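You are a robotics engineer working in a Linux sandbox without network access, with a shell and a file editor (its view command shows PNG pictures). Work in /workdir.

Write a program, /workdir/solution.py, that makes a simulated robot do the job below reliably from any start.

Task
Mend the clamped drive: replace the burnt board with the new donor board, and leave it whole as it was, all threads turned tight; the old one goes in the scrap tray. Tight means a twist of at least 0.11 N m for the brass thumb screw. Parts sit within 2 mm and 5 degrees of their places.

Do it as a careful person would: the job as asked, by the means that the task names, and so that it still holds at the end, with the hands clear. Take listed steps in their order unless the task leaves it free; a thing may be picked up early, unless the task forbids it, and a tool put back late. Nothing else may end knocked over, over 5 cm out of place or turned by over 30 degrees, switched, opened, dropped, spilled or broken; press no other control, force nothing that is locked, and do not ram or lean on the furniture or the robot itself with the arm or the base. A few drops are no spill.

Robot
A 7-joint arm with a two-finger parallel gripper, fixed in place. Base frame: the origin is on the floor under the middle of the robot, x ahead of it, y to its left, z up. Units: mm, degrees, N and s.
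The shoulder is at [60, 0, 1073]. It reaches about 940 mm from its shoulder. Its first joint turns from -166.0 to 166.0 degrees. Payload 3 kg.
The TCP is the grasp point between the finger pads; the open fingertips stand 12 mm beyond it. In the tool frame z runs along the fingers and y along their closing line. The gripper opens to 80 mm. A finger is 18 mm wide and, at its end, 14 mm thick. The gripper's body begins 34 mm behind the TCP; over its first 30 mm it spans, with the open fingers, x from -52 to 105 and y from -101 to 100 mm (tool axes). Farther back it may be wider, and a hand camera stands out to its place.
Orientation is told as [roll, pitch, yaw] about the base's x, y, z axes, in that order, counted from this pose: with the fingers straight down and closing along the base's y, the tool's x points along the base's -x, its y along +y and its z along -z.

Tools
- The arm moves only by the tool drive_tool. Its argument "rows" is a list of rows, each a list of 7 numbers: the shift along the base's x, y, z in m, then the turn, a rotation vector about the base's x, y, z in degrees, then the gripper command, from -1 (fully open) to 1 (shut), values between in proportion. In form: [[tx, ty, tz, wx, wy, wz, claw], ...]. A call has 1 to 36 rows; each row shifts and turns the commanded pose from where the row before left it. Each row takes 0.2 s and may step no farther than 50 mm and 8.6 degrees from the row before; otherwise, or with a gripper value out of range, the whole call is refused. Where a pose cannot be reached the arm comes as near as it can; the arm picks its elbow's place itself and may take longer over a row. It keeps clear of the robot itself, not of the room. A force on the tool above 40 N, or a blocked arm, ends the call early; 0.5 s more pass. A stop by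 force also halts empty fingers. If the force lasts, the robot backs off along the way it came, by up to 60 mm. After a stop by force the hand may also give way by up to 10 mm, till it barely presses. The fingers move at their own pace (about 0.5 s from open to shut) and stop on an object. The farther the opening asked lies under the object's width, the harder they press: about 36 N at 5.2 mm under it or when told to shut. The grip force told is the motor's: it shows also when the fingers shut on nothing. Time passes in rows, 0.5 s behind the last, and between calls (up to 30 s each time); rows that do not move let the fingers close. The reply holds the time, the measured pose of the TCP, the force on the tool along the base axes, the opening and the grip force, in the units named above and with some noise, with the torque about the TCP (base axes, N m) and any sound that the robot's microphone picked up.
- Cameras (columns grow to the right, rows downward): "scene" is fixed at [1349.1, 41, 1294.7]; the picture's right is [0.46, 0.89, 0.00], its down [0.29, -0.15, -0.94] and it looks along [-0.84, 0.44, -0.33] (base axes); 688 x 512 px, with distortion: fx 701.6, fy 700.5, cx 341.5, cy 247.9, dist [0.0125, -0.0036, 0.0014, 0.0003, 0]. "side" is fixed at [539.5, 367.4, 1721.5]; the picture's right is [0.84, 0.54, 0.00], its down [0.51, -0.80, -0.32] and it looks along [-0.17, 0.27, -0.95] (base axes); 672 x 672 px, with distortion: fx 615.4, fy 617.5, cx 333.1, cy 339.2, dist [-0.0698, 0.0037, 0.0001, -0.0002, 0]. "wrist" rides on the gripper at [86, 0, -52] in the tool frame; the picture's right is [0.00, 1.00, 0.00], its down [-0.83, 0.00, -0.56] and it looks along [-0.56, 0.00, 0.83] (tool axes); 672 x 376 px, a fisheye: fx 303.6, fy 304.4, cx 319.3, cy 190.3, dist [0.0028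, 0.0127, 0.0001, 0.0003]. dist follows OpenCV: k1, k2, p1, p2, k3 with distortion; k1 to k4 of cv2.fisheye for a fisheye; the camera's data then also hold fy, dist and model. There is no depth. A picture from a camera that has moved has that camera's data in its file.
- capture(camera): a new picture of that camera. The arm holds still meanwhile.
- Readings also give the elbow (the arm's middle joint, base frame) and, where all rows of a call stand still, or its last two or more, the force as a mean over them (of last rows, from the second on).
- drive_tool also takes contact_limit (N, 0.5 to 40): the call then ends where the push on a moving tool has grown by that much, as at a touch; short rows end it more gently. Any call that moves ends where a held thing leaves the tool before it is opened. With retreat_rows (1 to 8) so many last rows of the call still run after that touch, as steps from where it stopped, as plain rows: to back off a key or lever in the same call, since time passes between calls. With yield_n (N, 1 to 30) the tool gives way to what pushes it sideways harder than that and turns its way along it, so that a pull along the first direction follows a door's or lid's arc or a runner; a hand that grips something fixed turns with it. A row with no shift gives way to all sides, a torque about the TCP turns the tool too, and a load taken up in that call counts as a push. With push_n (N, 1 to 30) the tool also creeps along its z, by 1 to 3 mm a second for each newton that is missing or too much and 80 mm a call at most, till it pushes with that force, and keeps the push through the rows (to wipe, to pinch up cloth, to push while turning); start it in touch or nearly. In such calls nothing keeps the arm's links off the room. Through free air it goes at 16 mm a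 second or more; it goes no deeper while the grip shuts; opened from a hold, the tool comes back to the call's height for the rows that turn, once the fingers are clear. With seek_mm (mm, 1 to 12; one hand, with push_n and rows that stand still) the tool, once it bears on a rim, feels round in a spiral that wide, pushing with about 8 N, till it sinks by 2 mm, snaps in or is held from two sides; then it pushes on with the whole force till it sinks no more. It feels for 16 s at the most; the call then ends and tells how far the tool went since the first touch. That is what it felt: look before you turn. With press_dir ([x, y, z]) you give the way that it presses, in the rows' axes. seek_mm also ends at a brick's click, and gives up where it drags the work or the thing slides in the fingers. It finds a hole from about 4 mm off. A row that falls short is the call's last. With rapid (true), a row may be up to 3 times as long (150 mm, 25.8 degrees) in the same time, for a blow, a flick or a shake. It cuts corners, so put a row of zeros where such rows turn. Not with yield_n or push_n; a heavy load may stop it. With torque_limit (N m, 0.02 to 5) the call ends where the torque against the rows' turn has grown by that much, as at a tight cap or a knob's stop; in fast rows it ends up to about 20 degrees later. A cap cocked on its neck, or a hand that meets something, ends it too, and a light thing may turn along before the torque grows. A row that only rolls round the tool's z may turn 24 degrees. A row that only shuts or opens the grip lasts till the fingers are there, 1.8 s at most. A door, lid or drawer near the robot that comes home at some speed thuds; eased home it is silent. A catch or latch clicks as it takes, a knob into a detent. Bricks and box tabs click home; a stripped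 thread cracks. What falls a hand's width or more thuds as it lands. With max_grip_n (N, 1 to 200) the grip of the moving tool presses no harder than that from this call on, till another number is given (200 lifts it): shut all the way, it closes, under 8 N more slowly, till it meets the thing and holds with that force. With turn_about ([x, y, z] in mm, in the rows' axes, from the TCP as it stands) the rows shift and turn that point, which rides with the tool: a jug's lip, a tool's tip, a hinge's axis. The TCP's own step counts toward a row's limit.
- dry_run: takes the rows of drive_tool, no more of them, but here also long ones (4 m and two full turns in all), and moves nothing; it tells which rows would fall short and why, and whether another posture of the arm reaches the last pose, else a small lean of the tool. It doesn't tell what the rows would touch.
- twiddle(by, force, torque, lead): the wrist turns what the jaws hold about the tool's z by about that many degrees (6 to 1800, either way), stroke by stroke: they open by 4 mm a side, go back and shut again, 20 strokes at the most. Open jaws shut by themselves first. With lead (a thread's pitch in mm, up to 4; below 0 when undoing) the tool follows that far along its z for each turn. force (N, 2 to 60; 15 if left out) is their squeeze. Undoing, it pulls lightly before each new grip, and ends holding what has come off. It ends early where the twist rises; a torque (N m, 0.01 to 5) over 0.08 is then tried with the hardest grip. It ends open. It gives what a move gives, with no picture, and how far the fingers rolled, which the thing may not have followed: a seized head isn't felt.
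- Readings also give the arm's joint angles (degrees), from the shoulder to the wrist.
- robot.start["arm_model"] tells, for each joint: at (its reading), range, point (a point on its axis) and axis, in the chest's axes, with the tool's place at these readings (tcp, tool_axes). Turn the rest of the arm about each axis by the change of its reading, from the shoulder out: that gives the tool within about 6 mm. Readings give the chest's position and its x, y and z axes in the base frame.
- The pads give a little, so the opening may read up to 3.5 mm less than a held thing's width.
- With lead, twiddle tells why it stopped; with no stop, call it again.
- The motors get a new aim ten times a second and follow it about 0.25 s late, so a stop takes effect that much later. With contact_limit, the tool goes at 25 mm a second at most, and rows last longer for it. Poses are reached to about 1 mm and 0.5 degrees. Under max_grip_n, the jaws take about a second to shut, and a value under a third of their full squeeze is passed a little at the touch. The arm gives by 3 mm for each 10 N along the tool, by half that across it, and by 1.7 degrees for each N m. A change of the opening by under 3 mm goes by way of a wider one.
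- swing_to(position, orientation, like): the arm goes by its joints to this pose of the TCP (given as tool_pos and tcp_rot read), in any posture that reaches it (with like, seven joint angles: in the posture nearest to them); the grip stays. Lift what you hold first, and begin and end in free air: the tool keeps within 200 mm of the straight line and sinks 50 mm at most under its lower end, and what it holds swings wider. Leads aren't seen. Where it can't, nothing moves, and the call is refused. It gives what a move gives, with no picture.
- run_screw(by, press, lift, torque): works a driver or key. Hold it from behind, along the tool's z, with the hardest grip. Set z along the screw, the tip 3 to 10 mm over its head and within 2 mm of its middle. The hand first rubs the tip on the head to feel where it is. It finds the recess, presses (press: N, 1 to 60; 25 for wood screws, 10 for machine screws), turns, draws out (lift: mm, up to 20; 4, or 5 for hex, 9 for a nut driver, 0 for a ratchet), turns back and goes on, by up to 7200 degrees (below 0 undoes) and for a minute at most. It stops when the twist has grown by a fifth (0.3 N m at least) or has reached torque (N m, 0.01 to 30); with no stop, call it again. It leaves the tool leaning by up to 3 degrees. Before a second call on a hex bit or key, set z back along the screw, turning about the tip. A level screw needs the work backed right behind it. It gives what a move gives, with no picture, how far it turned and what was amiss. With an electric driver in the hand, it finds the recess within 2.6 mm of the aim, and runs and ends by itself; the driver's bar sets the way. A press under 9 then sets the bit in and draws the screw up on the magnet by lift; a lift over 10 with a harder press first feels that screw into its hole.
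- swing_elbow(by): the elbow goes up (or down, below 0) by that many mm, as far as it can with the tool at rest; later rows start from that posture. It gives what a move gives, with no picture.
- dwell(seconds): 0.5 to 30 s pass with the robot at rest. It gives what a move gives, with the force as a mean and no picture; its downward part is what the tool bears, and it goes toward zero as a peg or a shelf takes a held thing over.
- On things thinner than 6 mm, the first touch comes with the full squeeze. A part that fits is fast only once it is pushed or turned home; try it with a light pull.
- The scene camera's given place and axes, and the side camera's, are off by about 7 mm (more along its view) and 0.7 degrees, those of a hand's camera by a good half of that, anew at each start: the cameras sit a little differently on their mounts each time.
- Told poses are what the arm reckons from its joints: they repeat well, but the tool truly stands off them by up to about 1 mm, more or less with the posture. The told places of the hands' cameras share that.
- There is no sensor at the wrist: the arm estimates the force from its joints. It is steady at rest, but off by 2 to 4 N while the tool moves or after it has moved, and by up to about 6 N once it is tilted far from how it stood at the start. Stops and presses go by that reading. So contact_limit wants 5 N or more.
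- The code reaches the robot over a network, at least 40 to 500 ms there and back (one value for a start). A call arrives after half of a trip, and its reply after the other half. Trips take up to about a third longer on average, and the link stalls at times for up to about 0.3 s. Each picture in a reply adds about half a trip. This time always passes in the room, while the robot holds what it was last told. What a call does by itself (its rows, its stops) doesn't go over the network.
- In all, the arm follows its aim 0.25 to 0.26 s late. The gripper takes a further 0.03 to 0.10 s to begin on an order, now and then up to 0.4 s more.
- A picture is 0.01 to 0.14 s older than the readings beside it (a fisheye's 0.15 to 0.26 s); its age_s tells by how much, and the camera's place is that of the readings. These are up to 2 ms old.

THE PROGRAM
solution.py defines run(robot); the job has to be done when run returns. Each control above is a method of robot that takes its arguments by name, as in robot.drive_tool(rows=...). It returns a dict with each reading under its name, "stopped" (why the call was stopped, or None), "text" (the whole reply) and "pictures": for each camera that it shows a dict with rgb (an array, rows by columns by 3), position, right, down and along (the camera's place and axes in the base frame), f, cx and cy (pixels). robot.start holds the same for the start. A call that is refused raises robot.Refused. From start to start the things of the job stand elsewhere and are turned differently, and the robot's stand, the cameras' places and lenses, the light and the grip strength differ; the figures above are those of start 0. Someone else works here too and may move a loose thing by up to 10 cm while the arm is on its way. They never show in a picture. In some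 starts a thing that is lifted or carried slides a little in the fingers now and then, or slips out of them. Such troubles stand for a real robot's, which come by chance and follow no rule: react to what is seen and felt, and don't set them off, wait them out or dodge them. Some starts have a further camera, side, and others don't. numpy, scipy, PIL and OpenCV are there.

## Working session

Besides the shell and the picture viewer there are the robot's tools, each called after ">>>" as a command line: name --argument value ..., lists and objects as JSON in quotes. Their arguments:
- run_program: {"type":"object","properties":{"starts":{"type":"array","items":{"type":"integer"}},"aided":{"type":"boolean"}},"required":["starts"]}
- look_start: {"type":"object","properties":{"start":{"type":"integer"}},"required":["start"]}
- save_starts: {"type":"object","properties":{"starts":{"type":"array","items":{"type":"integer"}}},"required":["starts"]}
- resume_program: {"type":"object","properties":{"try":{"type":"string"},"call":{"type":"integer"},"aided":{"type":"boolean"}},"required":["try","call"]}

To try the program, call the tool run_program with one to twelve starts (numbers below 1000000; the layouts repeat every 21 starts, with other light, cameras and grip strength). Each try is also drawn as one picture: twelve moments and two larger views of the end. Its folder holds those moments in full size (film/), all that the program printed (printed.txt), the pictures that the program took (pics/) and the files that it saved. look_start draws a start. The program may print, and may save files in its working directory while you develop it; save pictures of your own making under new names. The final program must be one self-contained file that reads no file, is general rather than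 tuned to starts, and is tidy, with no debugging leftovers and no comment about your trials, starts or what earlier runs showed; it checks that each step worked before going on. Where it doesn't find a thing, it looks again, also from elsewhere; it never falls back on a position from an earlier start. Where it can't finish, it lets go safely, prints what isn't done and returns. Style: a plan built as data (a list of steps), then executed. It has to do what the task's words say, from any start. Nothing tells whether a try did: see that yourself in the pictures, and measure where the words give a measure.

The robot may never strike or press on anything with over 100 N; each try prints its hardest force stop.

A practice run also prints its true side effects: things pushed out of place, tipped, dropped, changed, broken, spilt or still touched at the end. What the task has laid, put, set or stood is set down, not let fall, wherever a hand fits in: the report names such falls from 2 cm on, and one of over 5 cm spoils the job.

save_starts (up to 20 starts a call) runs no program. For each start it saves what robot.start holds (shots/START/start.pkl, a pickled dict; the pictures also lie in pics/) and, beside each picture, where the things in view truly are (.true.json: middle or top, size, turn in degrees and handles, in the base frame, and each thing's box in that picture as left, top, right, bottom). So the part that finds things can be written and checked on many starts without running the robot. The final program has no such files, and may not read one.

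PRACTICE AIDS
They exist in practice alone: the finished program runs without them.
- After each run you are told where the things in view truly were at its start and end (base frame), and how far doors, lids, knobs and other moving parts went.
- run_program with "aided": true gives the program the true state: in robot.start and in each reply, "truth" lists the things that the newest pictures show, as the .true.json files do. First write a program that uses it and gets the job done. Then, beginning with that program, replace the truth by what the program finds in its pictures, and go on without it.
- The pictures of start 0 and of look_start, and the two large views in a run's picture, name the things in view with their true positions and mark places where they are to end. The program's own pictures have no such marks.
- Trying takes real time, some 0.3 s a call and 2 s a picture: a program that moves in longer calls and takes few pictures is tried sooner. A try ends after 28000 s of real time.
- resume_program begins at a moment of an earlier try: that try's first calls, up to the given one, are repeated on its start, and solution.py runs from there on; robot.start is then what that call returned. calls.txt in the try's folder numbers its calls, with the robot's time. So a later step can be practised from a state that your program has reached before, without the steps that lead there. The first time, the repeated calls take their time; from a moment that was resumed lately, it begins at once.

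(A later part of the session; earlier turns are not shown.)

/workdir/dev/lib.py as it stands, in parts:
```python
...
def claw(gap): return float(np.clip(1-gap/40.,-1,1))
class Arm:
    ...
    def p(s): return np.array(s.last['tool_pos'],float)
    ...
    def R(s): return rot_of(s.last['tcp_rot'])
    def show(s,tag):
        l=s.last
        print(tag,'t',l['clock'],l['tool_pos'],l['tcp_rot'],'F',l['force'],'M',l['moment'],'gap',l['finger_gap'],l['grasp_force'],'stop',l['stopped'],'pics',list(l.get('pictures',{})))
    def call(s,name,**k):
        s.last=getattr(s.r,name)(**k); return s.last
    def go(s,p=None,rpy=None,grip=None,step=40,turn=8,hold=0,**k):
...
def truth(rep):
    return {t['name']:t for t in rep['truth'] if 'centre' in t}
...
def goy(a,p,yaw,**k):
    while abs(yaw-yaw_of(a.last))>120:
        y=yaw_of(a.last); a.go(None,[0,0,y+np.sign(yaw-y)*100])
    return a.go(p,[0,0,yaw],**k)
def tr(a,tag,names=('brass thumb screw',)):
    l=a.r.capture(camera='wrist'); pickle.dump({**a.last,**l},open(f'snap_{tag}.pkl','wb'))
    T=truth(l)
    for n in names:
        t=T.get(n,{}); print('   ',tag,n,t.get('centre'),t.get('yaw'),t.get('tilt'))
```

```bash
cd /workdir; tail -3 runs/005_start0/calls.txt; R=$(ls -d runs/* | tail -1); echo $R; grep -v -E "^(chest|elbow)" $R/printed.txt | cut -c1-200
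```

```text
58 204.5 s drive_tool
59 204.7 s capture
60 208.4 s drive_tool
runs/006_start0
od t 211.9 [202.5, 577.7, 789.7] [0.0, 0.0, 81.9] F [0.9, 0.3, -0.3] M [-0.07, 0.09, -0.02] gap 64.4 0.0 stop None pics []
touch t 215.2 [202.9, 576.9, 770.0] [0.0, 0.0, 81.9] F [-0.3, -1.4, 0.3] M [0.07, 0.02, -0.18] gap 64.4 0.1 stop stopped in row 13: the force on the tool changed by as much as was asked; the commanded
    touch donor board [203.0, 577.0, 770.0] -8.0 0
back t 217.0 [203.1, 576.8, 776.1] [0.0, 0.0, 81.9] F [1.0, -1.0, 0.1] M [0.05, 0.0, -0.07] gap 64.4 0.0 stop None pics []
grip t 219.9 [203.0, 576.8, 776.1] [0.0, -0.1, 82.4] F [0.6, -1.2, 0.2] M [0.05, -0.08, -0.07] gap 49.4 17.1 stop None pics []
    grip donor board [203.0, 577.0, 770.0] -8.0 0
lift t 221.5 [202.8, 576.5, 836.9] [0.0, -0.1, 82.4] F [-0.6, 0.4, -1.0] M [0.11, -0.05, -0.11] gap 49.4 17.7 stop None pics []
    lift donor board [202.0, 577.0, 831.0] -8.0 0
    pedestal donor board [395.0, 635.0, 829.0] -1.0 0
over t 225.7 [395.0, 635.9, 806.2] [-0.3, 0.1, 90.2] F [2.0, 1.2, -0.3] M [-0.16, 0.12, 0.0] gap 49.4 17.8 stop None pics []
    over donor board [395.0, 636.0, 800.0] 0.0 0
touch t 228.6 [395.6, 634.7, 796.1] [0.2, 0.0, 89.7] F [2.1, 0.0, -0.4] M [0.07, 0.11, -0.07] gap 49.4 17.4 stop stopped in row 9: the force on the tool changed by as much as was asked; the commanded 
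    seat donor board [395.0, 635.0, 790.0] -1.0 0
open t 230.8 [395.6, 634.8, 796.1] [0.2, 0.0, 89.7] F [2.4, 0.5, -0.8] M [0.07, 0.13, -0.07] gap 60.5 0.1 stop None pics []
    open donor board [395.0, 635.0, 790.0] -1.0 0
    left donor board [395.0, 635.0, 790.0] -1.0 0
grip t 240.4 [330.2, 490.8, 786.3] [0.0, 0.0, 89.8] F [0.8, 1.4, 0.4] M [-0.18, 0.11, -0.07] gap 17.2 17.7 stop None pics []
    gs brass thumb screw [330.0, 491.0, 773.0] -2.0 0
over t 244.9 [397.8, 633.4, 817.8] [-0.1, -0.2, 90.4] F [-1.4, 0.5, -1.0] M [0.07, -0.17, -0.1] gap 17.2 17.6 stop None pics []
    os brass thumb screw [398.0, 634.0, 805.0] -2.0 0
touch t 247.6 [397.3, 633.0, 811.0] [-0.1, -0.2, 89.9] F [0.7, 0.0, 1.7] M [0.01, 0.09, -0.1] gap 17.2 17.7 stop stopped in row 8: the force on the tool changed by as much as was asked; the commanded 
    ts brass thumb screw [397.0, 633.0, 797.0] -2.0 0
clock: 296.0
tool_pos: [397.1, 632.6, 809.2]
tcp_rot: [-0.1, 0.2, 89.3]
force: [0.9, 0.7, -1.8]
mean force: [1.08, 0.67, -1.91]
moment: [-0.24, 0.24, 0.06]
finger_gap: 27.9
grasp_force: 0.1
joint angles: [46.6, 51.1, 19.4, 83.6, -20.3, 48.9, -16.4]
fingers rolled: 720.0
strokes: 6
    tw0 brass thumb screw [397.0, 633.0, 796.0] -3.0 0
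clock: 344.6
tool_pos: [397.2, 633.4, 807.1]
tcp_rot: [-1.2, 0.3, 89.1]
force: [0.7, -2.0, -1.1]
mean force: [0.72, -2.08, -1.29]
moment: [0.0, -0.13, 0.01]
finger_gap: 28.1
grasp_force: 0.0
joint angles: [47.2, 51.2, 18.9, 83.6, -21.3, 48.5, -15.3]
fingers rolled: 720.0
strokes: 6
    tw1 brass thumb screw [397.0, 633.0, 795.0] -3.0 0
clock: 357.0
tool_pos: [397.3, 632.8, 807.3]
tcp_rot: [-0.7, 0.0, 65.2]
force: [1.7, 0.6, -0.7]
mean force: [1.77, 0.63, -0.8]
moment: [-0.19, 0.16, 0.02]
finger_gap: 28.1
grasp_force: 0.1
joint angles: [50.2, 50.4, 14.9, 83.8, -16.5, 47.9, 5.9]
fingers rolled: 12.0
strokes: 2
stopped: the twist at the wrist rose to the torque asked for
    tw2 brass thumb screw [397.0, 633.0, 795.0] -21.0 0
```

```bash
cd /workdir/dev; tail -4 ../runs/006_start0/calls.txt; cat > e5.py <<'E'
def run(robot):
    a=Arm(robot,grip=claw(28))
    def turn(d,tag):
        l=a.call('drive_tool',rows=[[0,0,0,0,0,d,a.g]]+[[0,0,0,0,0,0,a.g]]*3)
        t=truth(l).get('brass thumb screw',{})
        print(tag,l['tcp_rot'][2],l['joint angles'][6],'Mz',l['moment'][2],'grip',l['grasp_force'],'screw',t.get('yaw'),t.get('centre'),l['stopped'],[x for x in l['text'].split('\n') if 'sound' in x or 'heard' in x])
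    for i in range(5): turn(2,'free+')
    for i in range(5): turn(-2,'free-')
    a.go(grip=1,hold=6,max_grip_n=200); a.show('grip')
    for i in range(40):
        turn(-2,'tight')
        if i%8==7: tr(a,f'x{i}')
E
cat lib.py e5.py > ../solution.py
```

```text
93 344.6 s twiddle
94 344.9 s capture
95 357.0 s twiddle
96 357.2 s capture
```

>>> resume_program --try "006_start0" --call 96 --aided true

```text
start 0: the program ran to its end; ended at 441 s after 56 calls; force stops 0; side effects: swap screw is still touched; picture: runs/007_start0/film.png
truly, at the start (base frame, mm): donor board middle [203.0, 577.0, 770.0], turned -8.0 degrees; brass thumb screw middle [397.0, 633.0, 795.0], turned 0.0 degrees; burnt board middle [395.0, 635.0, 790.0], turned 0.0 degrees; scrap tray top [527.0, 540.0, 756.0], turned 0.0 degrees; screw rest middle [330.0, 490.0, 759.0], turned 0.0 degrees; board rest middle [203.0, 577.0, 759.0], turned -8.0 degrees; scrap tray middle [527.0, 540.0, 763.0], turned 0.0 degrees
truly, at the end (base frame, mm): donor board middle [395.0, 635.0, 790.0], turned -1.0 degrees; brass thumb screw middle [397.0, 633.0, 795.0], turned -47.0 degrees; burnt board middle [527.0, 540.0, 760.0], turned 0.0 degrees; scrap tray top [527.0, 540.0, 756.0], turned 0.0 degrees; screw rest middle [330.0, 490.0, 759.0], turned 0.0 degrees; scrap tray middle [527.0, 540.0, 763.0], turned 0.0 degrees; board rest middle [203.0, 577.0, 759.0], turned -8.0 degrees; yellow cloth middle [683.0, 564.0, 768.0], its own corners [[765.0, 545.0, 757.0], [706.0, 509.0, 751.0], [618.0, 481.0, 757.0], [687.0, 695.0, 751.0]], 35% lying open; leaflet middle [307.0, 956.0, 883.0], turned -6.0 degrees; ribbed case lid middle [5.0, 635.0, 758.0], turned 12.0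 degrees
 Mz -0.11 grip 36.1 screw -36.0 [397.0, 633.0, 795.0] None []
tight 41.0 27.5 Mz -0.09 grip 35.8 screw -36.0 [397.0, 633.0, 795.0] None []
tight 39.2 29.0 Mz -0.06 grip 36.6 screw -37.0 [397.0, 633.0, 795.0] None []
tight 37.1 30.9 Mz -0.1 grip 35.6 screw -37.0 [397.0, 633.0, 795.0] None []
tight 35.3 32.6 Mz -0.07 grip 35.9 screw -38.0 [397.0, 633.0, 795.0] None []
tight 33.4 34.2 Mz -0.03 grip 35.8 screw -38.0 [397.0, 633.0, 795.0] None []
    x15 brass thumb screw [397.0, 633.0, 795.0] -38.0 0
tight 31.3 36.1 Mz 0.06 grip 36.0 screw -38.0 [397.0, 633.0, 795.0] None []
tight 29.0 38.3 Mz 0.07 grip 35.9 screw -39.0 [397.0, 633.0, 795.0] None []
tight 27.2 39.8 Mz 0.01 grip 36.0 screw -39.0 [397.0, 633.0, 795.0] None []
tight 25.2 41.5 Mz 0.02 grip 36.0 screw -40.0 [397.0, 633.0, 795.0] None []
tight 23.4 43.1 Mz -0.07 grip 35.5 screw -40.0 [397.0, 633.0, 795.0] None []
tight 21.2 45.3 Mz -0.02 grip 36.3 screw -41.0 [397.0, 633.0, 795.0] None []
tight 19.2 47.0 Mz -0.02 grip 36.4 screw -41.0 [397.0, 633.0, 795.0] None []
tight 17.2 48.8 Mz -0.05 grip 35.9 screw -41.0 [397.0, 633.0, 795.0] None []
    x23 brass thumb screw [397.0, 633.0, 795.0] -41.0 0
tight 15.3 50.7 Mz -0.11 grip 35.8 screw -42.0 [397.0, 633.0, 795.0] None []
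tight 13.2 52.4 Mz -0.14 grip 36.4 screw -42.0 [397.0, 633.0, 795.0] None []
tight 11.2 54.1 Mz 0.04 grip 35.6 screw -43.0 [397.0, 633.0, 795.0] None []
tight 9.4 55.6 Mz 0.01 grip 35.9 screw -43.0 [397.0, 633.0, 795.0] None []
tight 7.4 57.4 Mz 0.01 grip 35.8 screw -43.0 [397.0, 633.0, 795.0] None []
tight 5.4 59.5 Mz 0.09 grip 35.9 screw -44.0 [397.0, 633.0, 795.0] None []
tight 3.1 61.4 Mz 0.08 grip 36.0 screw -44.0 [397.0, 633.0, 795.0] None []
tight 1.3 62.9 Mz 0.1 grip 35.9 screw -44.0 [397.0, 633.0, 795.0] None []
    x31 brass thumb screw [397.0, 633.0, 795.0] -44.0 0
tight -0.8 64.8 Mz 0.04 grip 36.2 screw -45.0 [397.0, 633.0, 795.0] None []
tight -2.9 66.6 Mz -0.04 grip 35.7 screw -45.0 [397.0, 633.0, 795.0] None []
tight -4.8 68.3 Mz 0.04 grip 36.2 screw -45.0 [397.0, 633.0, 795.0] None []
tight -6.7 70.2 Mz -0.01 grip 35.7 screw -46.0 [397.0, 633.0, 795.0] None []
tight -8.8 72.0 Mz 0.08 grip 36.0 screw -46.0 [397.0, 633.0, 795.0] None []
tight -10.8 73.7 Mz 0.04 grip 36.3 screw -47.0 [397.0, 633.0, 795.0] None []
tight -12.7 75.5 Mz 0.08 grip 36.1 screw -47.0 [397.0, 633.0, 795.0] None []
tight -14.8 77.4 Mz -0.02 grip 36.5 screw -47.0 [397.0, 633.0, 795.0] None []
    x39 brass thumb screw [397.0, 633.0, 795.0] -47.0 0
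```

```bash
cd /workdir; R=$(ls -d runs/* | tail -1); echo $R; grep -v -E "^(chest|elbow)" $R/printed.txt | cut -c1-200
```

```text
runs/007_start0
free+ 67.1 4.2 Mz 0.03 grip 0.1 screw -21.0 [397.0, 633.0, 795.0] None []
free+ 68.9 2.5 Mz 0.06 grip 0.0 screw -21.0 [397.0, 633.0, 795.0] None []
free+ 70.9 0.7 Mz 0.02 grip 0.1 screw -21.0 [397.0, 633.0, 795.0] None []
free+ 73.1 -1.2 Mz 0.0 grip 0.1 screw -21.0 [397.0, 633.0, 795.0] None []
free+ 74.9 -2.8 Mz 0.01 grip 0.2 screw -21.0 [397.0, 633.0, 795.0] None []
free- 73.1 -1.2 Mz -0.03 grip 0.1 screw -21.0 [397.0, 633.0, 795.0] None []
free- 71.1 0.6 Mz -0.17 grip 0.0 screw -21.0 [397.0, 633.0, 795.0] None []
free- 69.2 2.3 Mz -0.12 grip 0.1 screw -21.0 [397.0, 633.0, 795.0] None []
free- 67.2 4.1 Mz -0.12 grip 0.1 screw -21.0 [397.0, 633.0, 795.0] None []
free- 65.1 5.9 Mz -0.17 grip 0.0 screw -21.0 [397.0, 633.0, 795.0] None []
grip t 375.6 [397.2, 632.7, 807.3] [-0.7, 0.0, 65.1] F [-0.9, -0.1, -0.4] M [-0.12, -0.02, -0.17] gap 16.8 35.7 stop None pics []
tight 63.2 7.6 Mz -0.15 grip 36.2 screw -23.0 [397.0, 633.0, 795.0] None []
tight 61.3 9.3 Mz -0.15 grip 36.5 screw -25.0 [397.0, 633.0, 795.0] None []
tight 59.1 11.2 Mz -0.24 grip 36.3 screw -26.0 [397.0, 633.0, 795.0] None []
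tight 57.3 13.0 Mz -0.25 grip 36.1 screw -27.0 [397.0, 633.0, 795.0] None []
tight 55.3 14.6 Mz -0.17 grip 36.2 screw -29.0 [397.0, 633.0, 795.0] None []
tight 53.5 16.2 Mz -0.07 grip 35.7 screw -31.0 [397.0, 633.0, 795.0] None []
tight 51.1 18.4 Mz -0.02 grip 35.7 screw -32.0 [397.0, 633.0, 795.0] None []
tight 49.3 20.0 Mz -0.05 grip 36.4 screw -33.0 [397.0, 633.0, 795.0] None []
    x7 brass thumb screw [397.0, 633.0, 795.0] -33.0 0
tight 47.3 22.0 Mz -0.01 grip 36.2 screw -34.0 [397.0, 633.0, 795.0] None []
tight 45.3 23.7 Mz 0.03 grip 35.7 screw -35.0 [397.0, 633.0, 795.0] None []
tight 43.4 25.2 Mz -0.11 grip 36.1 screw -36.0 [397.0, 633.0, 795.0] None []
tight 41.0 27.5 Mz -0.09 grip 35.8 screw -36.0 [397.0, 633.0, 795.0] None []
tight 39.2 29.0 Mz -0.06 grip 36.6 screw -37.0 [397.0, 633.0, 795.0] None []
tight 37.1 30.9 Mz -0.1 grip 35.6 screw -37.0 [397.0, 633.0, 795.0] None []
tight 35.3 32.6 Mz -0.07 grip 35.9 screw -38.0 [397.0, 633.0, 795.0] None []
tight 33.4 34.2 Mz -0.03 grip 35.8 screw -38.0 [397.0, 633.0, 795.0] None []
    x15 brass thumb screw [397.0, 633.0, 795.0] -38.0 0
tight 31.3 36.1 Mz 0.06 grip 36.0 screw -38.0 [397.0, 633.0, 795.0] None []
tight 29.0 38.3 Mz 0.07 grip 35.9 screw -39.0 [397.0, 633.0, 795.0] None []
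tight 27.2 39.8 Mz 0.01 grip 36.0 screw -39.0 [397.0, 633.0, 795.0] None []
tight 25.2 41.5 Mz 0.02 grip 36.0 screw -40.0 [397.0, 633.0, 795.0] None []
tight 23.4 43.1 Mz -0.07 grip 35.5 screw -40.0 [397.0, 633.0, 795.0] None []
tight 21.2 45.3 Mz -0.02 grip 36.3 screw -41.0 [397.0, 633.0, 795.0] None []
tight 19.2 47.0 Mz -0.02 grip 36.4 screw -41.0 [397.0, 633.0, 795.0] None []
tight 17.2 48.8 Mz -0.05 grip 35.9 screw -41.0 [397.0, 633.0, 795.0] None []
    x23 brass thumb screw [397.0, 633.0, 795.0] -41.0 0
tight 15.3 50.7 Mz -0.11 grip 35.8 screw -42.0 [397.0, 633.0, 795.0] None []
tight 13.2 52.4 Mz -0.14 grip 36.4 screw -42.0 [397.0, 633.0, 795.0] None []
tight 11.2 54.1 Mz 0.04 grip 35.6 screw -43.0 [397.0, 633.0, 795.0] None []
tight 9.4 55.6 Mz 0.01 grip 35.9 screw -43.0 [397.0, 633.0, 795.0] None []
tight 7.4 57.4 Mz 0.01 grip 35.8 screw -43.0 [397.0, 633.0, 795.0] None []
tight 5.4 59.5 Mz 0.09 grip 35.9 screw -44.0 [397.0, 633.0, 795.0] None []
tight 3.1 61.4 Mz 0.08 grip 36.0 screw -44.0 [397.0, 633.0, 795.0] None []
tight 1.3 62.9 Mz 0.1 grip 35.9 screw -44.0 [397.0, 633.0, 795.0] None []
    x31 brass thumb screw [397.0, 633.0, 795.0] -44.0 0
tight -0.8 64.8 Mz 0.04 grip 36.2 screw -45.0 [397.0, 633.0, 795.0] None []
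tight -2.9 66.6 Mz -0.04 grip 35.7 screw -45.0 [397.0, 633.0, 795.0] None []
tight -4.8 68.3 Mz 0.04 grip 36.2 screw -45.0 [397.0, 633.0, 795.0] None []
tight -6.7 70.2 Mz -0.01 grip 35.7 screw -46.0 [397.0, 633.0, 795.0] None []
tight -8.8 72.0 Mz 0.08 grip 36.0 screw -46.0 [397.0, 633.0, 795.0] None []
tight -10.8 73.7 Mz 0.04 grip 36.3 screw -47.0 [397.0, 633.0, 795.0] None []
tight -12.7 75.5 Mz 0.08 grip 36.1 screw -47.0 [397.0, 633.0, 795.0] None []
tight -14.8 77.4 Mz -0.02 grip 36.5 screw -47.0 [397.0, 633.0, 795.0] None []
    x39 brass thumb screw [397.0, 633.0, 795.0] -47.0 0
```

```bash
cd /workdir/dev; cat > e6.py <<'E'
def run(robot):
    a=Arm(robot,grip=claw(28))
    def sweep(tag,d=-5,n=24):
        M=[];S=[];Y=[]
        for i in range(n):
            l=a.call('drive_tool',rows=[[0,0,0,0,0,d,a.g]])
            M.append(l['moment'][2]); S.append(truth(l)['brass thumb screw']['yaw']); Y.append(l['tcp_rot'][2])
        print(tag,'grip',l['grasp_force'],'mean %.3f sd %.3f'%(np.mean(M[3:]),np.std(M[3:])),'\n  M',[int(round(m*100)) for m in M],'\n  S',[int(s) for s in S],l['tool_pos'],Y[-1])
    def back():
        a.go(grip=claw(28),hold=3); a.go([397,633,808],[0,0,150],hold=1); a.go([397,633,808],[0,0,150],hold=1)
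    tr(a,'a')
    back(); sweep('free'); back(); sweep('free')
    for f in (8,16,24,200,200,200):
        back(); a.go(grip=1,hold=8,max_grip_n=f); sweep(f'f{f}')
    back(); sweep('free')
    for f in (8,12,16,20,24,28,200):
        a.go(grip=claw(28),hold=3); a.go([397,633,808],[0,0,60],hold=1)
        a.go(grip=1,hold=8,max_grip_n=f); sweep(f'undo f{f}',5,8)
E
cat lib.py e6.py > ../solution.py
```

```text
(no output)
```

>>> resume_program --try "004_start0" --call 4 --aided true

```text
start 0: the program ran to its end; ended at 404 s after 327 calls; force stops 0; side effects: swap screw is still touched; picture: runs/008_start0/film.png
truly, at the start (base frame, mm): donor board middle [203.0, 577.0, 770.0], turned -8.0 degrees; brass thumb screw middle [397.0, 633.0, 795.0], turned 0.0 degrees; burnt board middle [395.0, 635.0, 790.0], turned 0.0 degrees; scrap tray top [527.0, 540.0, 756.0], turned 0.0 degrees; screw rest middle [330.0, 490.0, 759.0], turned 0.0 degrees; board rest middle [203.0, 577.0, 759.0], turned -8.0 degrees; scrap tray middle [527.0, 540.0, 763.0], turned 0.0 degrees
truly, at the end (base frame, mm): donor board middle [203.0, 577.0, 770.0], turned -8.0 degrees; brass thumb screw middle [397.0, 633.0, 795.0], turned -38.0 degrees; burnt board middle [395.0, 635.0, 790.0], turned 0.0 degrees; scrap tray top [527.0, 540.0, 756.0], turned 0.0 degrees; screw rest middle [330.0, 490.0, 759.0], turned 0.0 degrees; scrap tray middle [527.0, 540.0, 763.0], turned 0.0 degrees; board rest middle [203.0, 577.0, 759.0], turned -8.0 degrees; yellow cloth middle [683.0, 564.0, 768.0], its own corners [[765.0, 545.0, 757.0], [706.0, 509.0, 751.0], [618.0, 481.0, 757.0], [687.0, 695.0, 751.0]], 35% lying open; leaflet middle [307.0, 956.0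, 883.0], turned -6.0 degrees; ribbed case lid middle [5.0, 635.0, 758.0], turned 12.0 degrees
p 20.2 mean 0.024 sd 0.066 
  M [15, 0, -8, -3, -8, 11, 0, 8, 3, 6, 8, 4, 2, 8, -2, 16, 13, -2, 1, -7, -8, -4, 2, 2] 
  S [-19, -19, -20, -20, -21, -21, -21, -22, -22, -22, -23, -23, -24, -24, -24, -25, -25, -25, -26, -26, -26, -27, -27, -27] [398.0, 633.3, 807.7] 30.1
f200 grip 36.0 mean -0.007 sd 0.093 
  M [3, 6, 1, 0, 5, 11, 8, 12, -10, -6, -9, -19, -15, 0, -5, -8, -11, -7, -3, 5, 8, 11, 7, 12] 
  S [-29, -31, -31, -32, -32, -33, -33, -33, -34, -34, -34, -35, -35, -36, -36, -36, -37, -37, -37, -38, -38, -39, -39, -39] [397.9, 633.1, 807.7] 30.2
f200 grip 36.3 mean 0.070 sd 0.057 
  M [6, 9, 18, 7, 10, 5, 16, 1, 19, 4, 15, 4, 0, 3, 5, 11, 3, 8, 0, 10, 17, 3, 6, 0] 
  S [-40, -40, -40, -40, -41, -41, -41, -42, -42, -42, -43, -43, -43, -44, -44, -44, -44, -45, -45, -45, -46, -46, -46, -46] [397.7, 632.9, 807.1] 30.4
f200 grip 36.0 mean 0.046 sd 0.090 
  M [1, 0, -4, 8, 6, 11, 16, 10, 4, -11, 5, 0, 11, 6, 5, 1, 3, 20, 7, 17, 10, -6, -16, -10] 
  S [-47, -47, -47, -48, -48, -48, -48, -49, -49, -49, -49, -49, -50, -50, -50, -50, -50, -51, -51, -51, -51, -52, -52, -52] [397.6, 632.8, 807.7] 30.4
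free grip 0.0 mean -0.057 sd 0.073 
  M [-4, -15, -19, -7, 3, -1, -1, 5, 3, 0, -6, -17, -19, -5, -8, -5, -9, -12, -22, -12, -6, -3, 2, 1] 
  S [-52, -52, -52, -52, -52, -52, -52, -52, -52, -52, -52, -52, -52, -52, -52, -52, -52, -52, -52, -52, -52, -52, -52, -52] [396.2, 633.2, 807.5] 29.5
undo f8 grip 7.1 mean -0.216 sd 0.075 
  M [5, 1, -2, -22, -34, -24, -16, -12] 
  S [-52, -52, -52, -52, -52, -52, -52, -51] [397.2, 633.1, 808.6] 100.0
undo f12 grip 10.4 mean -0.202 sd 0.052 
  M [-27, -13, -14, -22, -27, -17, -12, -23] 
  S [-51, -51, -51, -51, -51, -51, -51, -51] [397.3, 633.1, 807.6] 99.9
undo f16 grip 13.9 mean -0.132 sd 0.059 
  M [-6, -5, -7, -15, -19, -17, -13, -2] 
  S [-50, -50, -50, -50, -50, -50, -49, -49] [397.4, 633.0, 807.8] 100.0
undo f20 grip 17.1 mean -0.186 sd 0.079 
  M [-7, -4, -9, -8, -17, -15, -32, -21] 
  S [-49, -49, -49, -48, -48, -48, -48, -48] [397.3, 632.8, 808.1] 99.8
undo f24 grip 21.5 mean -0.158 sd 0.060 
  M [-25, -19, -18, -8, -13, -20, -25, -13] 
  S [-47, -47, -47, -46, -46, -46, -45, -45] [397.5, 632.2, 807.7] 100.2
undo f28 grip 25.2 mean -0.212 sd 0.057 
  M [-17, -28, -19, -14, -17, -25, -30, -20] 
  S [-45, -44, -44, -44, -43, -43, -43, -42] [397.5, 631.9, 807.7] 99.5
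undo f200 grip 36.4 mean -0.114 sd 0.060 
  M [-22, -19, -30, -8, -11, -14, -21, -3] 
  S [-42, -41, -41, -40, -40, -39, -39, -38] [397.2, 633.5, 808.0] 99.7
```

```bash
cd /workdir; R=$(ls -d runs/* | tail -1); echo $R; cat $R/printed.txt | cut -c1-200
```

```text
runs/008_start0
    a brass thumb screw [397.0, 633.0, 795.0] 0.0 0
free grip 0.1 mean -0.080 sd 0.100 
  M [-4, -1, -5, 5, -5, -13, -15, -13, 2, -4, 12, -1, 1, -10, -6, -15, -11, -18, -27, -29, -12, -6, 6, -10] 
  S [0, 0, 0, 0, 0, 0, 0, 0, 0, 0, 0, 0, 0, 0, 0, 0, 0, 0, 0, 0, 0, 0, 0, 0] [396.0, 633.0, 807.3] 30.1
free grip 0.1 mean -0.114 sd 0.075 
  M [-24, -16, -5, -4, -7, -15, -11, -25, -23, -20, -24, -12, -3, 5, -6, -9, -15, -7, -17, -12, -9, -5, -6, -15] 
  S [0, 0, 0, 0, 0, 0, 0, 0, 0, 0, 0, 0, 0, 0, 0, 0, 0, 0, 0, 0, 0, 0, 0, 0] [397.3, 632.7, 808.0] 29.6
f8 grip 5.7 mean -0.073 sd 0.095 
  M [7, 4, -1, -1, -22, -13, -2, -18, -3, -11, -14, -11, -15, -21, -16, -12, -6, -10, 5, -5, -3, 0, 15, 10] 
  S [-1, -1, -1, -2, -2, -2, -2, -2, -2, -3, -3, -3, -3, -3, -4, -4, -4, -4, -4, -4, -5, -5, -5, -5] [397.7, 632.9, 808.2] 29.8
f16 grip 14.1 mean 0.005 sd 0.105 
  M [-14, 1, -6, 5, 5, 9, 6, -2, 3, 22, 9, -5, -26, -12, -3, -5, 2, 3, 9, 4, 1, -7, -20, 12] 
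  S [-8, -10, -11, -12, -13, -13, -13, -14, -14, -14, -15, -15, -15, -15, -16, -16, -16, -16, -17, -17, -17, -17, -18, -18] [397.4, 632.7, 808.2] 30.0
f24 grip 20.2 mean 0.024 sd 0.066 
  M [15, 0, -8, -3, -8, 11, 0, 8, 3, 6, 8, 4, 2, 8, -2, 16, 13, -2, 1, -7, -8, -4, 2, 2] 
  S [-19, -19, -20, -20, -21, -21, -21, -22, -22, -22, -23, -23, -24, -24, -24, -25, -25, -25, -26, -26, -26, -27, -27, -27] [398.0, 633.3, 807.7] 30.1
f200 grip 36.0 mean -0.007 sd 0.093 
  M [3, 6, 1, 0, 5, 11, 8, 12, -10, -6, -9, -19, -15, 0, -5, -8, -11, -7, -3, 5, 8, 11, 7, 12] 
  S [-29, -31, -31, -32, -32, -33, -33, -33, -34, -34, -34, -35, -35, -36, -36, -36, -37, -37, -37, -38, -38, -39, -39, -39] [397.9, 633.1, 807.7] 30.2
f200 grip 36.3 mean 0.070 sd 0.057 
  M [6, 9, 18, 7, 10, 5, 16, 1, 19, 4, 15, 4, 0, 3, 5, 11, 3, 8, 0, 10, 17, 3, 6, 0] 
  S [-40, -40, -40, -40, -41, -41, -41, -42, -42, -42, -43, -43, -43, -44, -44, -44, -44, -45, -45, -45, -46, -46, -46, -46] [397.7, 632.9, 807.1] 30.4
f200 grip 36.0 mean 0.046 sd 0.090 
  M [1, 0, -4, 8, 6, 11, 16, 10, 4, -11, 5, 0, 11, 6, 5, 1, 3, 20, 7, 17, 10, -6, -16, -10] 
  S [-47, -47, -47, -48, -48, -48, -48, -49, -49, -49, -49, -49, -50, -50, -50, -50, -50, -51, -51, -51, -51, -52, -52, -52] [397.6, 632.8, 807.7] 30.4
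free grip 0.0 mean -0.057 sd 0.073 
  M [-4, -15, -19, -7, 3, -1, -1, 5, 3, 0, -6, -17, -19, -5, -8, -5, -9, -12, -22, -12, -6, -3, 2, 1] 
  S [-52, -52, -52, -52, -52, -52, -52, -52, -52, -52, -52, -52, -52, -52, -52, -52, -52, -52, -52, -52, -52, -52, -52, -52] [396.2, 633.2, 807.5] 29.5
undo f8 grip 7.1 mean -0.216 sd 0.075 
  M [5, 1, -2, -22, -34, -24, -16, -12] 
  S [-52, -52, -52, -52, -52, -52, -52, -51] [397.2, 633.1, 808.6] 100.0
undo f12 grip 10.4 mean -0.202 sd 0.052 
  M [-27, -13, -14, -22, -27, -17, -12, -23] 
  S [-51, -51, -51, -51, -51, -51, -51, -51] [397.3, 633.1, 807.6] 99.9
undo f16 grip 13.9 mean -0.132 sd 0.059 
  M [-6, -5, -7, -15, -19, -17, -13, -2] 
  S [-50, -50, -50, -50, -50, -50, -49, -49] [397.4, 633.0, 807.8] 100.0
undo f20 grip 17.1 mean -0.186 sd 0.079 
  M [-7, -4, -9, -8, -17, -15, -32, -21] 
  S [-49, -49, -49, -48, -48, -48, -48, -48] [397.3, 632.8, 808.1] 99.8
undo f24 grip 21.5 mean -0.158 sd 0.060 
  M [-25, -19, -18, -8, -13, -20, -25, -13] 
  S [-47, -47, -47, -46, -46, -46, -45, -45] [397.5, 632.2, 807.7] 100.2
undo f28 grip 25.2 mean -0.212 sd 0.057 
  M [-17, -28, -19, -14, -17, -25, -30, -20] 
  S [-45, -44, -44, -44, -43, -43, -43, -42] [397.5, 631.9, 807.7] 99.5
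undo f200 grip 36.4 mean -0.114 sd 0.060 
  M [-22, -19, -30, -8, -11, -14, -21, -3] 
  S [-42, -41, -41, -40, -40, -39, -39, -38] [397.2, 633.5, 808.0] 99.7
```

```bash
cd /workdir/dev; cat > e7.py <<'E'
def run(robot):
    a=Arm(robot,grip=claw(28))
    def sw(tag,lim,d=-2,n=30):
        y0=a.last['tcp_rot'][2]; m0=a.last['moment'][2]
        l=a.call('drive_tool',rows=[[0,0,0,0,0,d,a.g]]*n,torque_limit=lim)
        print(tag,'lim',lim,'grip',l['grasp_force'],'turned %.1f'%(l['tcp_rot'][2]-y0),'M',m0,l['moment'][2],'screw',truth(l)['brass thumb screw']['yaw'],(l['stopped'] or '')[:60],[x for x in l['text'].split('\n') if 'sound' in x or 'heard' in x])
    def back():
        a.go(grip=claw(28),hold=3); a.go([397,633,808],[0,0,130],hold=1); a.go([397,633,808],[0,0,130],hold=1)
    tr(a,'a')
    for lim in (0.1,0.1,0.15,0.15,0.2,0.2,0.25,0.25,0.3,0.3):
        back(); sw('free',lim)
    for lim in (0.1,0.15,0.15,0.2,0.2,0.25,0.25,0.3,0.3,0.4,0.4,0.5,0.6):
        back(); a.go(grip=1,hold=8,max_grip_n=200); sw('hard',lim)
    for tq in (0.2,0.3,0.4,0.5):
        back(); l=a.call('twiddle',by=120,lead=0.7,force=20,torque=tq)
        print('twiddle',tq,l['fingers rolled'],l['strokes'],l['stopped'],l['moment'],truth(l)['brass thumb screw']['yaw'],l['clock'])
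E
cat lib.py e7.py > ../solution.py
```

```text
(no output)
```

>>> resume_program --try "004_start0" --call 4 --aided true

```text
start 0: the program ran to its end; ended at 368 s after 122 calls; force stops 0; side effects: none; picture: runs/009_start0/film.png
truly, at the start (base frame, mm): donor board middle [203.0, 577.0, 770.0], turned -8.0 degrees; brass thumb screw middle [397.0, 633.0, 795.0], turned 0.0 degrees; burnt board middle [395.0, 635.0, 790.0], turned 0.0 degrees; scrap tray top [527.0, 540.0, 756.0], turned 0.0 degrees; screw rest middle [330.0, 490.0, 759.0], turned 0.0 degrees; board rest middle [203.0, 577.0, 759.0], turned -8.0 degrees; scrap tray middle [527.0, 540.0, 763.0], turned 0.0 degrees
truly, at the end (base frame, mm): donor board middle [203.0, 577.0, 770.0], turned -8.0 degrees; brass thumb screw middle [397.0, 633.0, 795.0], turned -61.0 degrees; burnt board middle [395.0, 635.0, 790.0], turned 0.0 degrees; scrap tray top [527.0, 540.0, 756.0], turned 0.0 degrees; screw rest middle [330.0, 490.0, 759.0], turned 0.0 degrees; scrap tray middle [527.0, 540.0, 763.0], turned 0.0 degrees; board rest middle [203.0, 577.0, 759.0], turned -8.0 degrees; yellow cloth middle [683.0, 564.0, 768.0], its own corners [[765.0, 545.0, 757.0], [706.0, 509.0, 751.0], [618.0, 481.0, 757.0], [687.0, 695.0, 751.0]], 35% lying open; leaflet middle [307.0, 956.0, 883.0], turned -6.0 degrees; ribbed case lid middle [5.0, 635.0, 758.0], turned 12.0 degrees
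    a brass thumb screw [397.0, 633.0, 795.0] 0.0 0
free lim 0.1 grip 0.0 turned -36.4 M -0.07 0.11 screw 0.0 stopped in row 19: the torque grew by the amount asked; the  []
free lim 0.1 grip 0.1 turned -17.1 M -0.07 0.19 screw 0.0 stopped in row 10: the torque grew by the amount asked; the  []
free lim 0.15 grip 0.1 turned -50.7 M -0.06 0.05 screw 0.0 stopped in row 27: the torque grew by the amount asked; the  []
free lim 0.15 grip 0.0 turned -60.4 M -0.11 -0.1 screw 0.0  []
free lim 0.2 grip 0.2 turned -60.1 M -0.15 -0.2 screw 0.0  []
free lim 0.2 grip 0.0 turned -59.9 M -0.03 0.05 screw 0.0  []
free lim 0.25 grip 0.1 turned -60.1 M -0.08 -0.15 screw 0.0  []
free lim 0.25 grip 0.0 turned -59.9 M -0.01 -0.18 screw 0.0  []
free lim 0.3 grip 0.1 turned -60.1 M -0.02 -0.24 screw 0.0  []
free lim 0.3 grip 0.0 turned -59.9 M -0.01 -0.02 screw 0.0  []
hard lim 0.1 grip 36.6 turned -13.9 M 0.03 -0.2 screw -14.0 stopped in row 9: the torque grew by the amount asked; the c []
hard lim 0.15 grip 35.9 turned -11.9 M -0.21 -0.14 screw -24.0 stopped in row 7: the torque grew by the amount asked; the c []
hard lim 0.15 grip 36.5 turned -9.3 M -0.05 -0.24 screw -28.0 stopped in row 6: the torque grew by the amount asked; the c []
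hard lim 0.2 grip 35.6 turned -10.3 M 0.01 -0.1 screw -30.0 stopped in row 7: the torque grew by the amount asked; the c []
hard lim 0.2 grip 35.9 turned -59.9 M -0.11 0.0 screw -36.0  []
hard lim 0.25 grip 36.4 turned -59.7 M -0.12 -0.03 screw -40.0  []
hard lim 0.25 grip 36.1 turned -59.8 M -0.01 0.14 screw -45.0  []
hard lim 0.3 grip 35.4 turned -21.2 M -0.09 0.02 screw -46.0 stopped in row 12: the torque grew by the amount asked; the  []
hard lim 0.3 grip 35.9 turned -59.7 M -0.05 -0.09 screw -50.0  []
hard lim 0.4 grip 35.7 turned -59.7 M -0.24 0.15 screw -53.0  []
hard lim 0.4 grip 35.9 turned -59.4 M -0.06 0.06 screw -55.0  []
hard lim 0.5 grip 35.8 turned -59.9 M 0.0 0.05 screw -58.0  []
hard lim 0.6 grip 35.7 turned -60.0 M 0.04 0.01 screw -60.0  []
twiddle 0.2 120.0 2 None [0.12, -0.04, -0.16] -60.0 321.3
twiddle 0.3 120.0 2 None [0.26, -0.01, 0.0] -60.0 337.5
twiddle 0.4 120.0 2 None [-0.09, 0.07, -0.07] -61.0 352.5
twiddle 0.5 120.0 2 None [0.18, 0.03, -0.17] -61.0 367.5
```

```bash
cd /workdir; R=$(ls -d runs/* | tail -1); echo $R; cat $R/printed.txt | cut -c1-200
```

```text
runs/009_start0
    a brass thumb screw [397.0, 633.0, 795.0] 0.0 0
free lim 0.1 grip 0.0 turned -36.4 M -0.07 0.11 screw 0.0 stopped in row 19: the torque grew by the amount asked; the  []
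free lim 0.1 grip 0.1 turned -17.1 M -0.07 0.19 screw 0.0 stopped in row 10: the torque grew by the amount asked; the  []
free lim 0.15 grip 0.1 turned -50.7 M -0.06 0.05 screw 0.0 stopped in row 27: the torque grew by the amount asked; the  []
free lim 0.15 grip 0.0 turned -60.4 M -0.11 -0.1 screw 0.0  []
free lim 0.2 grip 0.2 turned -60.1 M -0.15 -0.2 screw 0.0  []
free lim 0.2 grip 0.0 turned -59.9 M -0.03 0.05 screw 0.0  []
free lim 0.25 grip 0.1 turned -60.1 M -0.08 -0.15 screw 0.0  []
free lim 0.25 grip 0.0 turned -59.9 M -0.01 -0.18 screw 0.0  []
free lim 0.3 grip 0.1 turned -60.1 M -0.02 -0.24 screw 0.0  []
free lim 0.3 grip 0.0 turned -59.9 M -0.01 -0.02 screw 0.0  []
hard lim 0.1 grip 36.6 turned -13.9 M 0.03 -0.2 screw -14.0 stopped in row 9: the torque grew by the amount asked; the c []
hard lim 0.15 grip 35.9 turned -11.9 M -0.21 -0.14 screw -24.0 stopped in row 7: the torque grew by the amount asked; the c []
hard lim 0.15 grip 36.5 turned -9.3 M -0.05 -0.24 screw -28.0 stopped in row 6: the torque grew by the amount asked; the c []
hard lim 0.2 grip 35.6 turned -10.3 M 0.01 -0.1 screw -30.0 stopped in row 7: the torque grew by the amount asked; the c []
hard lim 0.2 grip 35.9 turned -59.9 M -0.11 0.0 screw -36.0  []
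hard lim 0.25 grip 36.4 turned -59.7 M -0.12 -0.03 screw -40.0  []
hard lim 0.25 grip 36.1 turned -59.8 M -0.01 0.14 screw -45.0  []
hard lim 0.3 grip 35.4 turned -21.2 M -0.09 0.02 screw -46.0 stopped in row 12: the torque grew by the amount asked; the  []
hard lim 0.3 grip 35.9 turned -59.7 M -0.05 -0.09 screw -50.0  []
hard lim 0.4 grip 35.7 turned -59.7 M -0.24 0.15 screw -53.0  []
hard lim 0.4 grip 35.9 turned -59.4 M -0.06 0.06 screw -55.0  []
hard lim 0.5 grip 35.8 turned -59.9 M 0.0 0.05 screw -58.0  []
hard lim 0.6 grip 35.7 turned -60.0 M 0.04 0.01 screw -60.0  []
twiddle 0.2 120.0 2 None [0.12, -0.04, -0.16] -60.0 321.3
twiddle 0.3 120.0 2 None [0.26, -0.01, 0.0] -60.0 337.5
twiddle 0.4 120.0 2 None [-0.09, 0.07, -0.07] -61.0 352.5
twiddle 0.5 120.0 2 None [0.18, 0.03, -0.17] -61.0 367.5
```

```bash
cd /workdir/dev; cat > a1.py <<'E'
class Log(Arm):
    T={}; held=None; rel=None
    def call(s,name,**k):
        l=Arm.call(s,name,**k); s.n+=1
        s.upd(l); return l
    def upd(s,l):
        for n,t in truth(l).items():
            if n not in ('donor board','burnt board','brass thumb screw','screw rest','scrap tray','board rest'): continue
            o=s.T.get(n); s.T[n]=t
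            if n==s.held:
                r=s.R.T@(np.array(t['centre'])-s.p); y=(t['yaw']-s.last['tcp_rot'][2])%360
                if s.rel is None or np.abs(r-s.rel[0]).max()>1.6 or abs(t['tilt']-s.rel[2])>1:
                    print('   HELD',n,'t',s.last['clock'],np.round(r,1),round(y),t['tilt'],'gap',s.last['finger_gap'],'at',s.last['tool_pos'],s.last['stopped']); s.rel=(r,y,t['tilt'])
            elif o and np.abs(np.array(o['centre'])-t['centre']).max()>3.1 and n!='brass thumb screw':
                print('   MOVED',n,'t',s.last['clock'],o['centre'],o['yaw'],'->',t['centre'],t['yaw'],t['tilt'])
        for x in l['text'].split('\n'):
            if x.split(':')[0] not in ('clock','tool_pos','tcp_rot','force','mean force','moment','finger_gap','grasp_force','joint angles','elbow','chest position','chest axes','joints allow a turn about the tool\'s z of','strokes','taken') and 'force on the tool changed' not in x and 'torque grew' not in x: print('   TEXT',x[:150])
    def pic(s,tag):
        l=s.r.capture(camera='wrist'); pickle.dump({**s.last,**l},open(f'snap_{tag}.pkl','wb')); s.upd(l)
    def hold(s,n): s.held=n; s.rel=None
    def at(s,n): return np.array(s.T[n]['centre'],float)
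def run(robot):
    a=Log(robot); a.upd(robot.start)
    SC,BB,DB='brass thumb screw','burnt board','donor board'
    B=a.at(BB); S=a.at(SC)
    a.go([a.p[0],a.p[1],1040]); goy(a,[B[0]-50,B[1]-110,1020],90,hold=2); a.pic('over')
    goy(a,[S[0]-10,S[1]+10,880],90,hold=2); a.pic('c1')
    goy(a,[S[0]-25,S[1],860],20,hold=2); a.pic('c2')
    goy(a,[S[0]-25,S[1],860],160,hold=2); a.pic('c3')
    goy(a,[S[0],S[1],825],90,hold=2,grip=claw(34)); a.pic('c4')
    a.go([S[0],S[1],808.5],[0,0,90],hold=2,step=5); a.pic('c5')
    for i in range(3):
        l=a.call('twiddle',by=-1800,lead=-0.7,force=40); a.show('undo')
        if l['finger_gap']<19: break
    a.g=1; a.hold(SC)
    a.go([S[0],S[1],835],None,max_grip_n=200); a.show('lift'); goy(a,[S[0],S[1],835],90,hold=2); a.pic('s1')
    Q=a.at('screw rest')
    a.go([Q[0],Q[1],835],[0,0,90]); a.go([Q[0],Q[1],810],[0,0,90],hold=2); a.pic('s2')
    Q=a.at('screw rest'); o=a.at(SC)-a.p
    a.go([Q[0]-o[0],Q[1]-o[1],766+12+3-o[2]],[0,0,90],hold=2); a.pic('s3')
    a.go(a.p-[0,0,14],[0,0,90],step=2,contact_limit=6); a.show('parked'); a.hold(None)
    a.go(grip=claw(34),hold=3); a.go(a.p+[0,0,50],hold=2); a.pic('s4'); print(a.T[SC])
    a.go([B[0],B[1],840],[0,0,90],grip=claw(62),hold=2); a.pic('b1')
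    a.go([B[0],B[1],805],[0,0,90],hold=2); a.go([B[0],B[1],785],[0,0,90],step=2,contact_limit=6); a.show('touch')
    a.go([B[0],B[1],a.p[2]+2],[0,0,90],hold=2); a.go(grip=1,hold=6,max_grip_n=25); a.show('grip'); a.pic('b2'); a.hold(BB)
    a.go(a.p+[0,0,10],step=2); a.go(a.p+[0,0,15],hold=2); a.pic('b3')
    Q=a.at('scrap tray')
    a.go([Q[0],Q[1],821],[0,0,90],hold=2); a.pic('b4'); Q=a.at('scrap tray')
    a.go([Q[0],Q[1],790],[0,0,90],hold=2); a.go([Q[0],Q[1],760],[0,0,90],step=2,contact_limit=6); a.show('tray'); a.hold(None)
    a.go(grip=claw(55),hold=3); a.go(a.p+[0,0,80],hold=2); a.pic('b5')
    D=a.at(DB); a.go([D[0],D[1],860],[0,0,90],hold=2,grip=claw(62)); a.pic('d1')
    D=a.at(DB); y=90+a.T[DB]['yaw']; a.go([D[0],D[1],815],[0,0,y],hold=2); a.pic('d2')
    D=a.at(DB); y=90+a.T[DB]['yaw']; a.go([D[0],D[1],776.2],[0,0,y],hold=2,step=8)
    a.go(grip=1,hold=6,max_grip_n=25); a.show('grip'); a.pic('d3'); a.hold(DB)
    a.go(a.p+[0,0,45],hold=2); a.pic('d4')
    a.go([B[0],B[1],821],[0,0,90],hold=2); a.pic('d5')
    o=a.at(DB)-a.p; y=a.last['tcp_rot'][2]-a.T[DB]['yaw']
    a.go([B[0]-o[0],B[1]-o[1],799-o[2]],[0,0,y],hold=2); a.pic('d6')
    a.go(a.p-[0,0,14],None,step=2,contact_limit=6); a.show('seat'); a.pic('d7'); a.hold(None)
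    a.go(grip=claw(60),hold=3); a.go([B[0],B[1],840],[0,0,90],hold=2); a.pic('d8'); print(a.T[DB])
    Q=a.at(SC); a.go([Q[0],Q[1],835],[0,0,90],hold=2,grip=claw(34)); a.pic('r1')
    Q=a.at(SC); a.go([Q[0],Q[1],800],[0,0,90],hold=2); a.pic('r2'); a.go([Q[0],Q[1],Q[2]+13.5],[0,0,90],hold=2,step=5)
    a.go(grip=1,hold=6,max_grip_n=200); a.hold(SC); a.go(a.p+[0,0,45]); a.go([S[0],S[1],832],[0,0,90],hold=2); a.pic('r3')
    o=a.at(SC)-a.p; a.go([S[0]-o[0],S[1]-o[1],803-o[2]],[0,0,90],hold=2); a.pic('r4')
    a.go(a.p-[0,0,12],None,step=1.5,contact_limit=6); a.show('tip'); a.pic('r5'); a.hold(None); print(a.T[SC])
    for i in range(4):
        l=a.call('twiddle',by=1800,lead=0.7,force=20,torque=0.15); a.show('do up'); print(a.T[SC]['yaw'],a.T[SC]['centre'])
        if l['stopped']: break
    a.go(grip=claw(28),hold=2); goy(a,[S[0],S[1],808],140,hold=1); a.go(grip=1,hold=8,max_grip_n=200)
    for i in range(5):
        a.call('drive_tool',rows=[[0,0,0,0,0,-2,1]]*10); print('  hard',a.T[SC]['yaw'],a.last['grasp_force'],a.last['moment'][2])
    a.go(grip=claw(34),hold=3); goy(a,[S[0],S[1],830],90,hold=2); a.pic('e1'); a.go(a.p+[0,0,100])
E
cat lib.py a1.py > ../solution.py
```

```text
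(no output)
```

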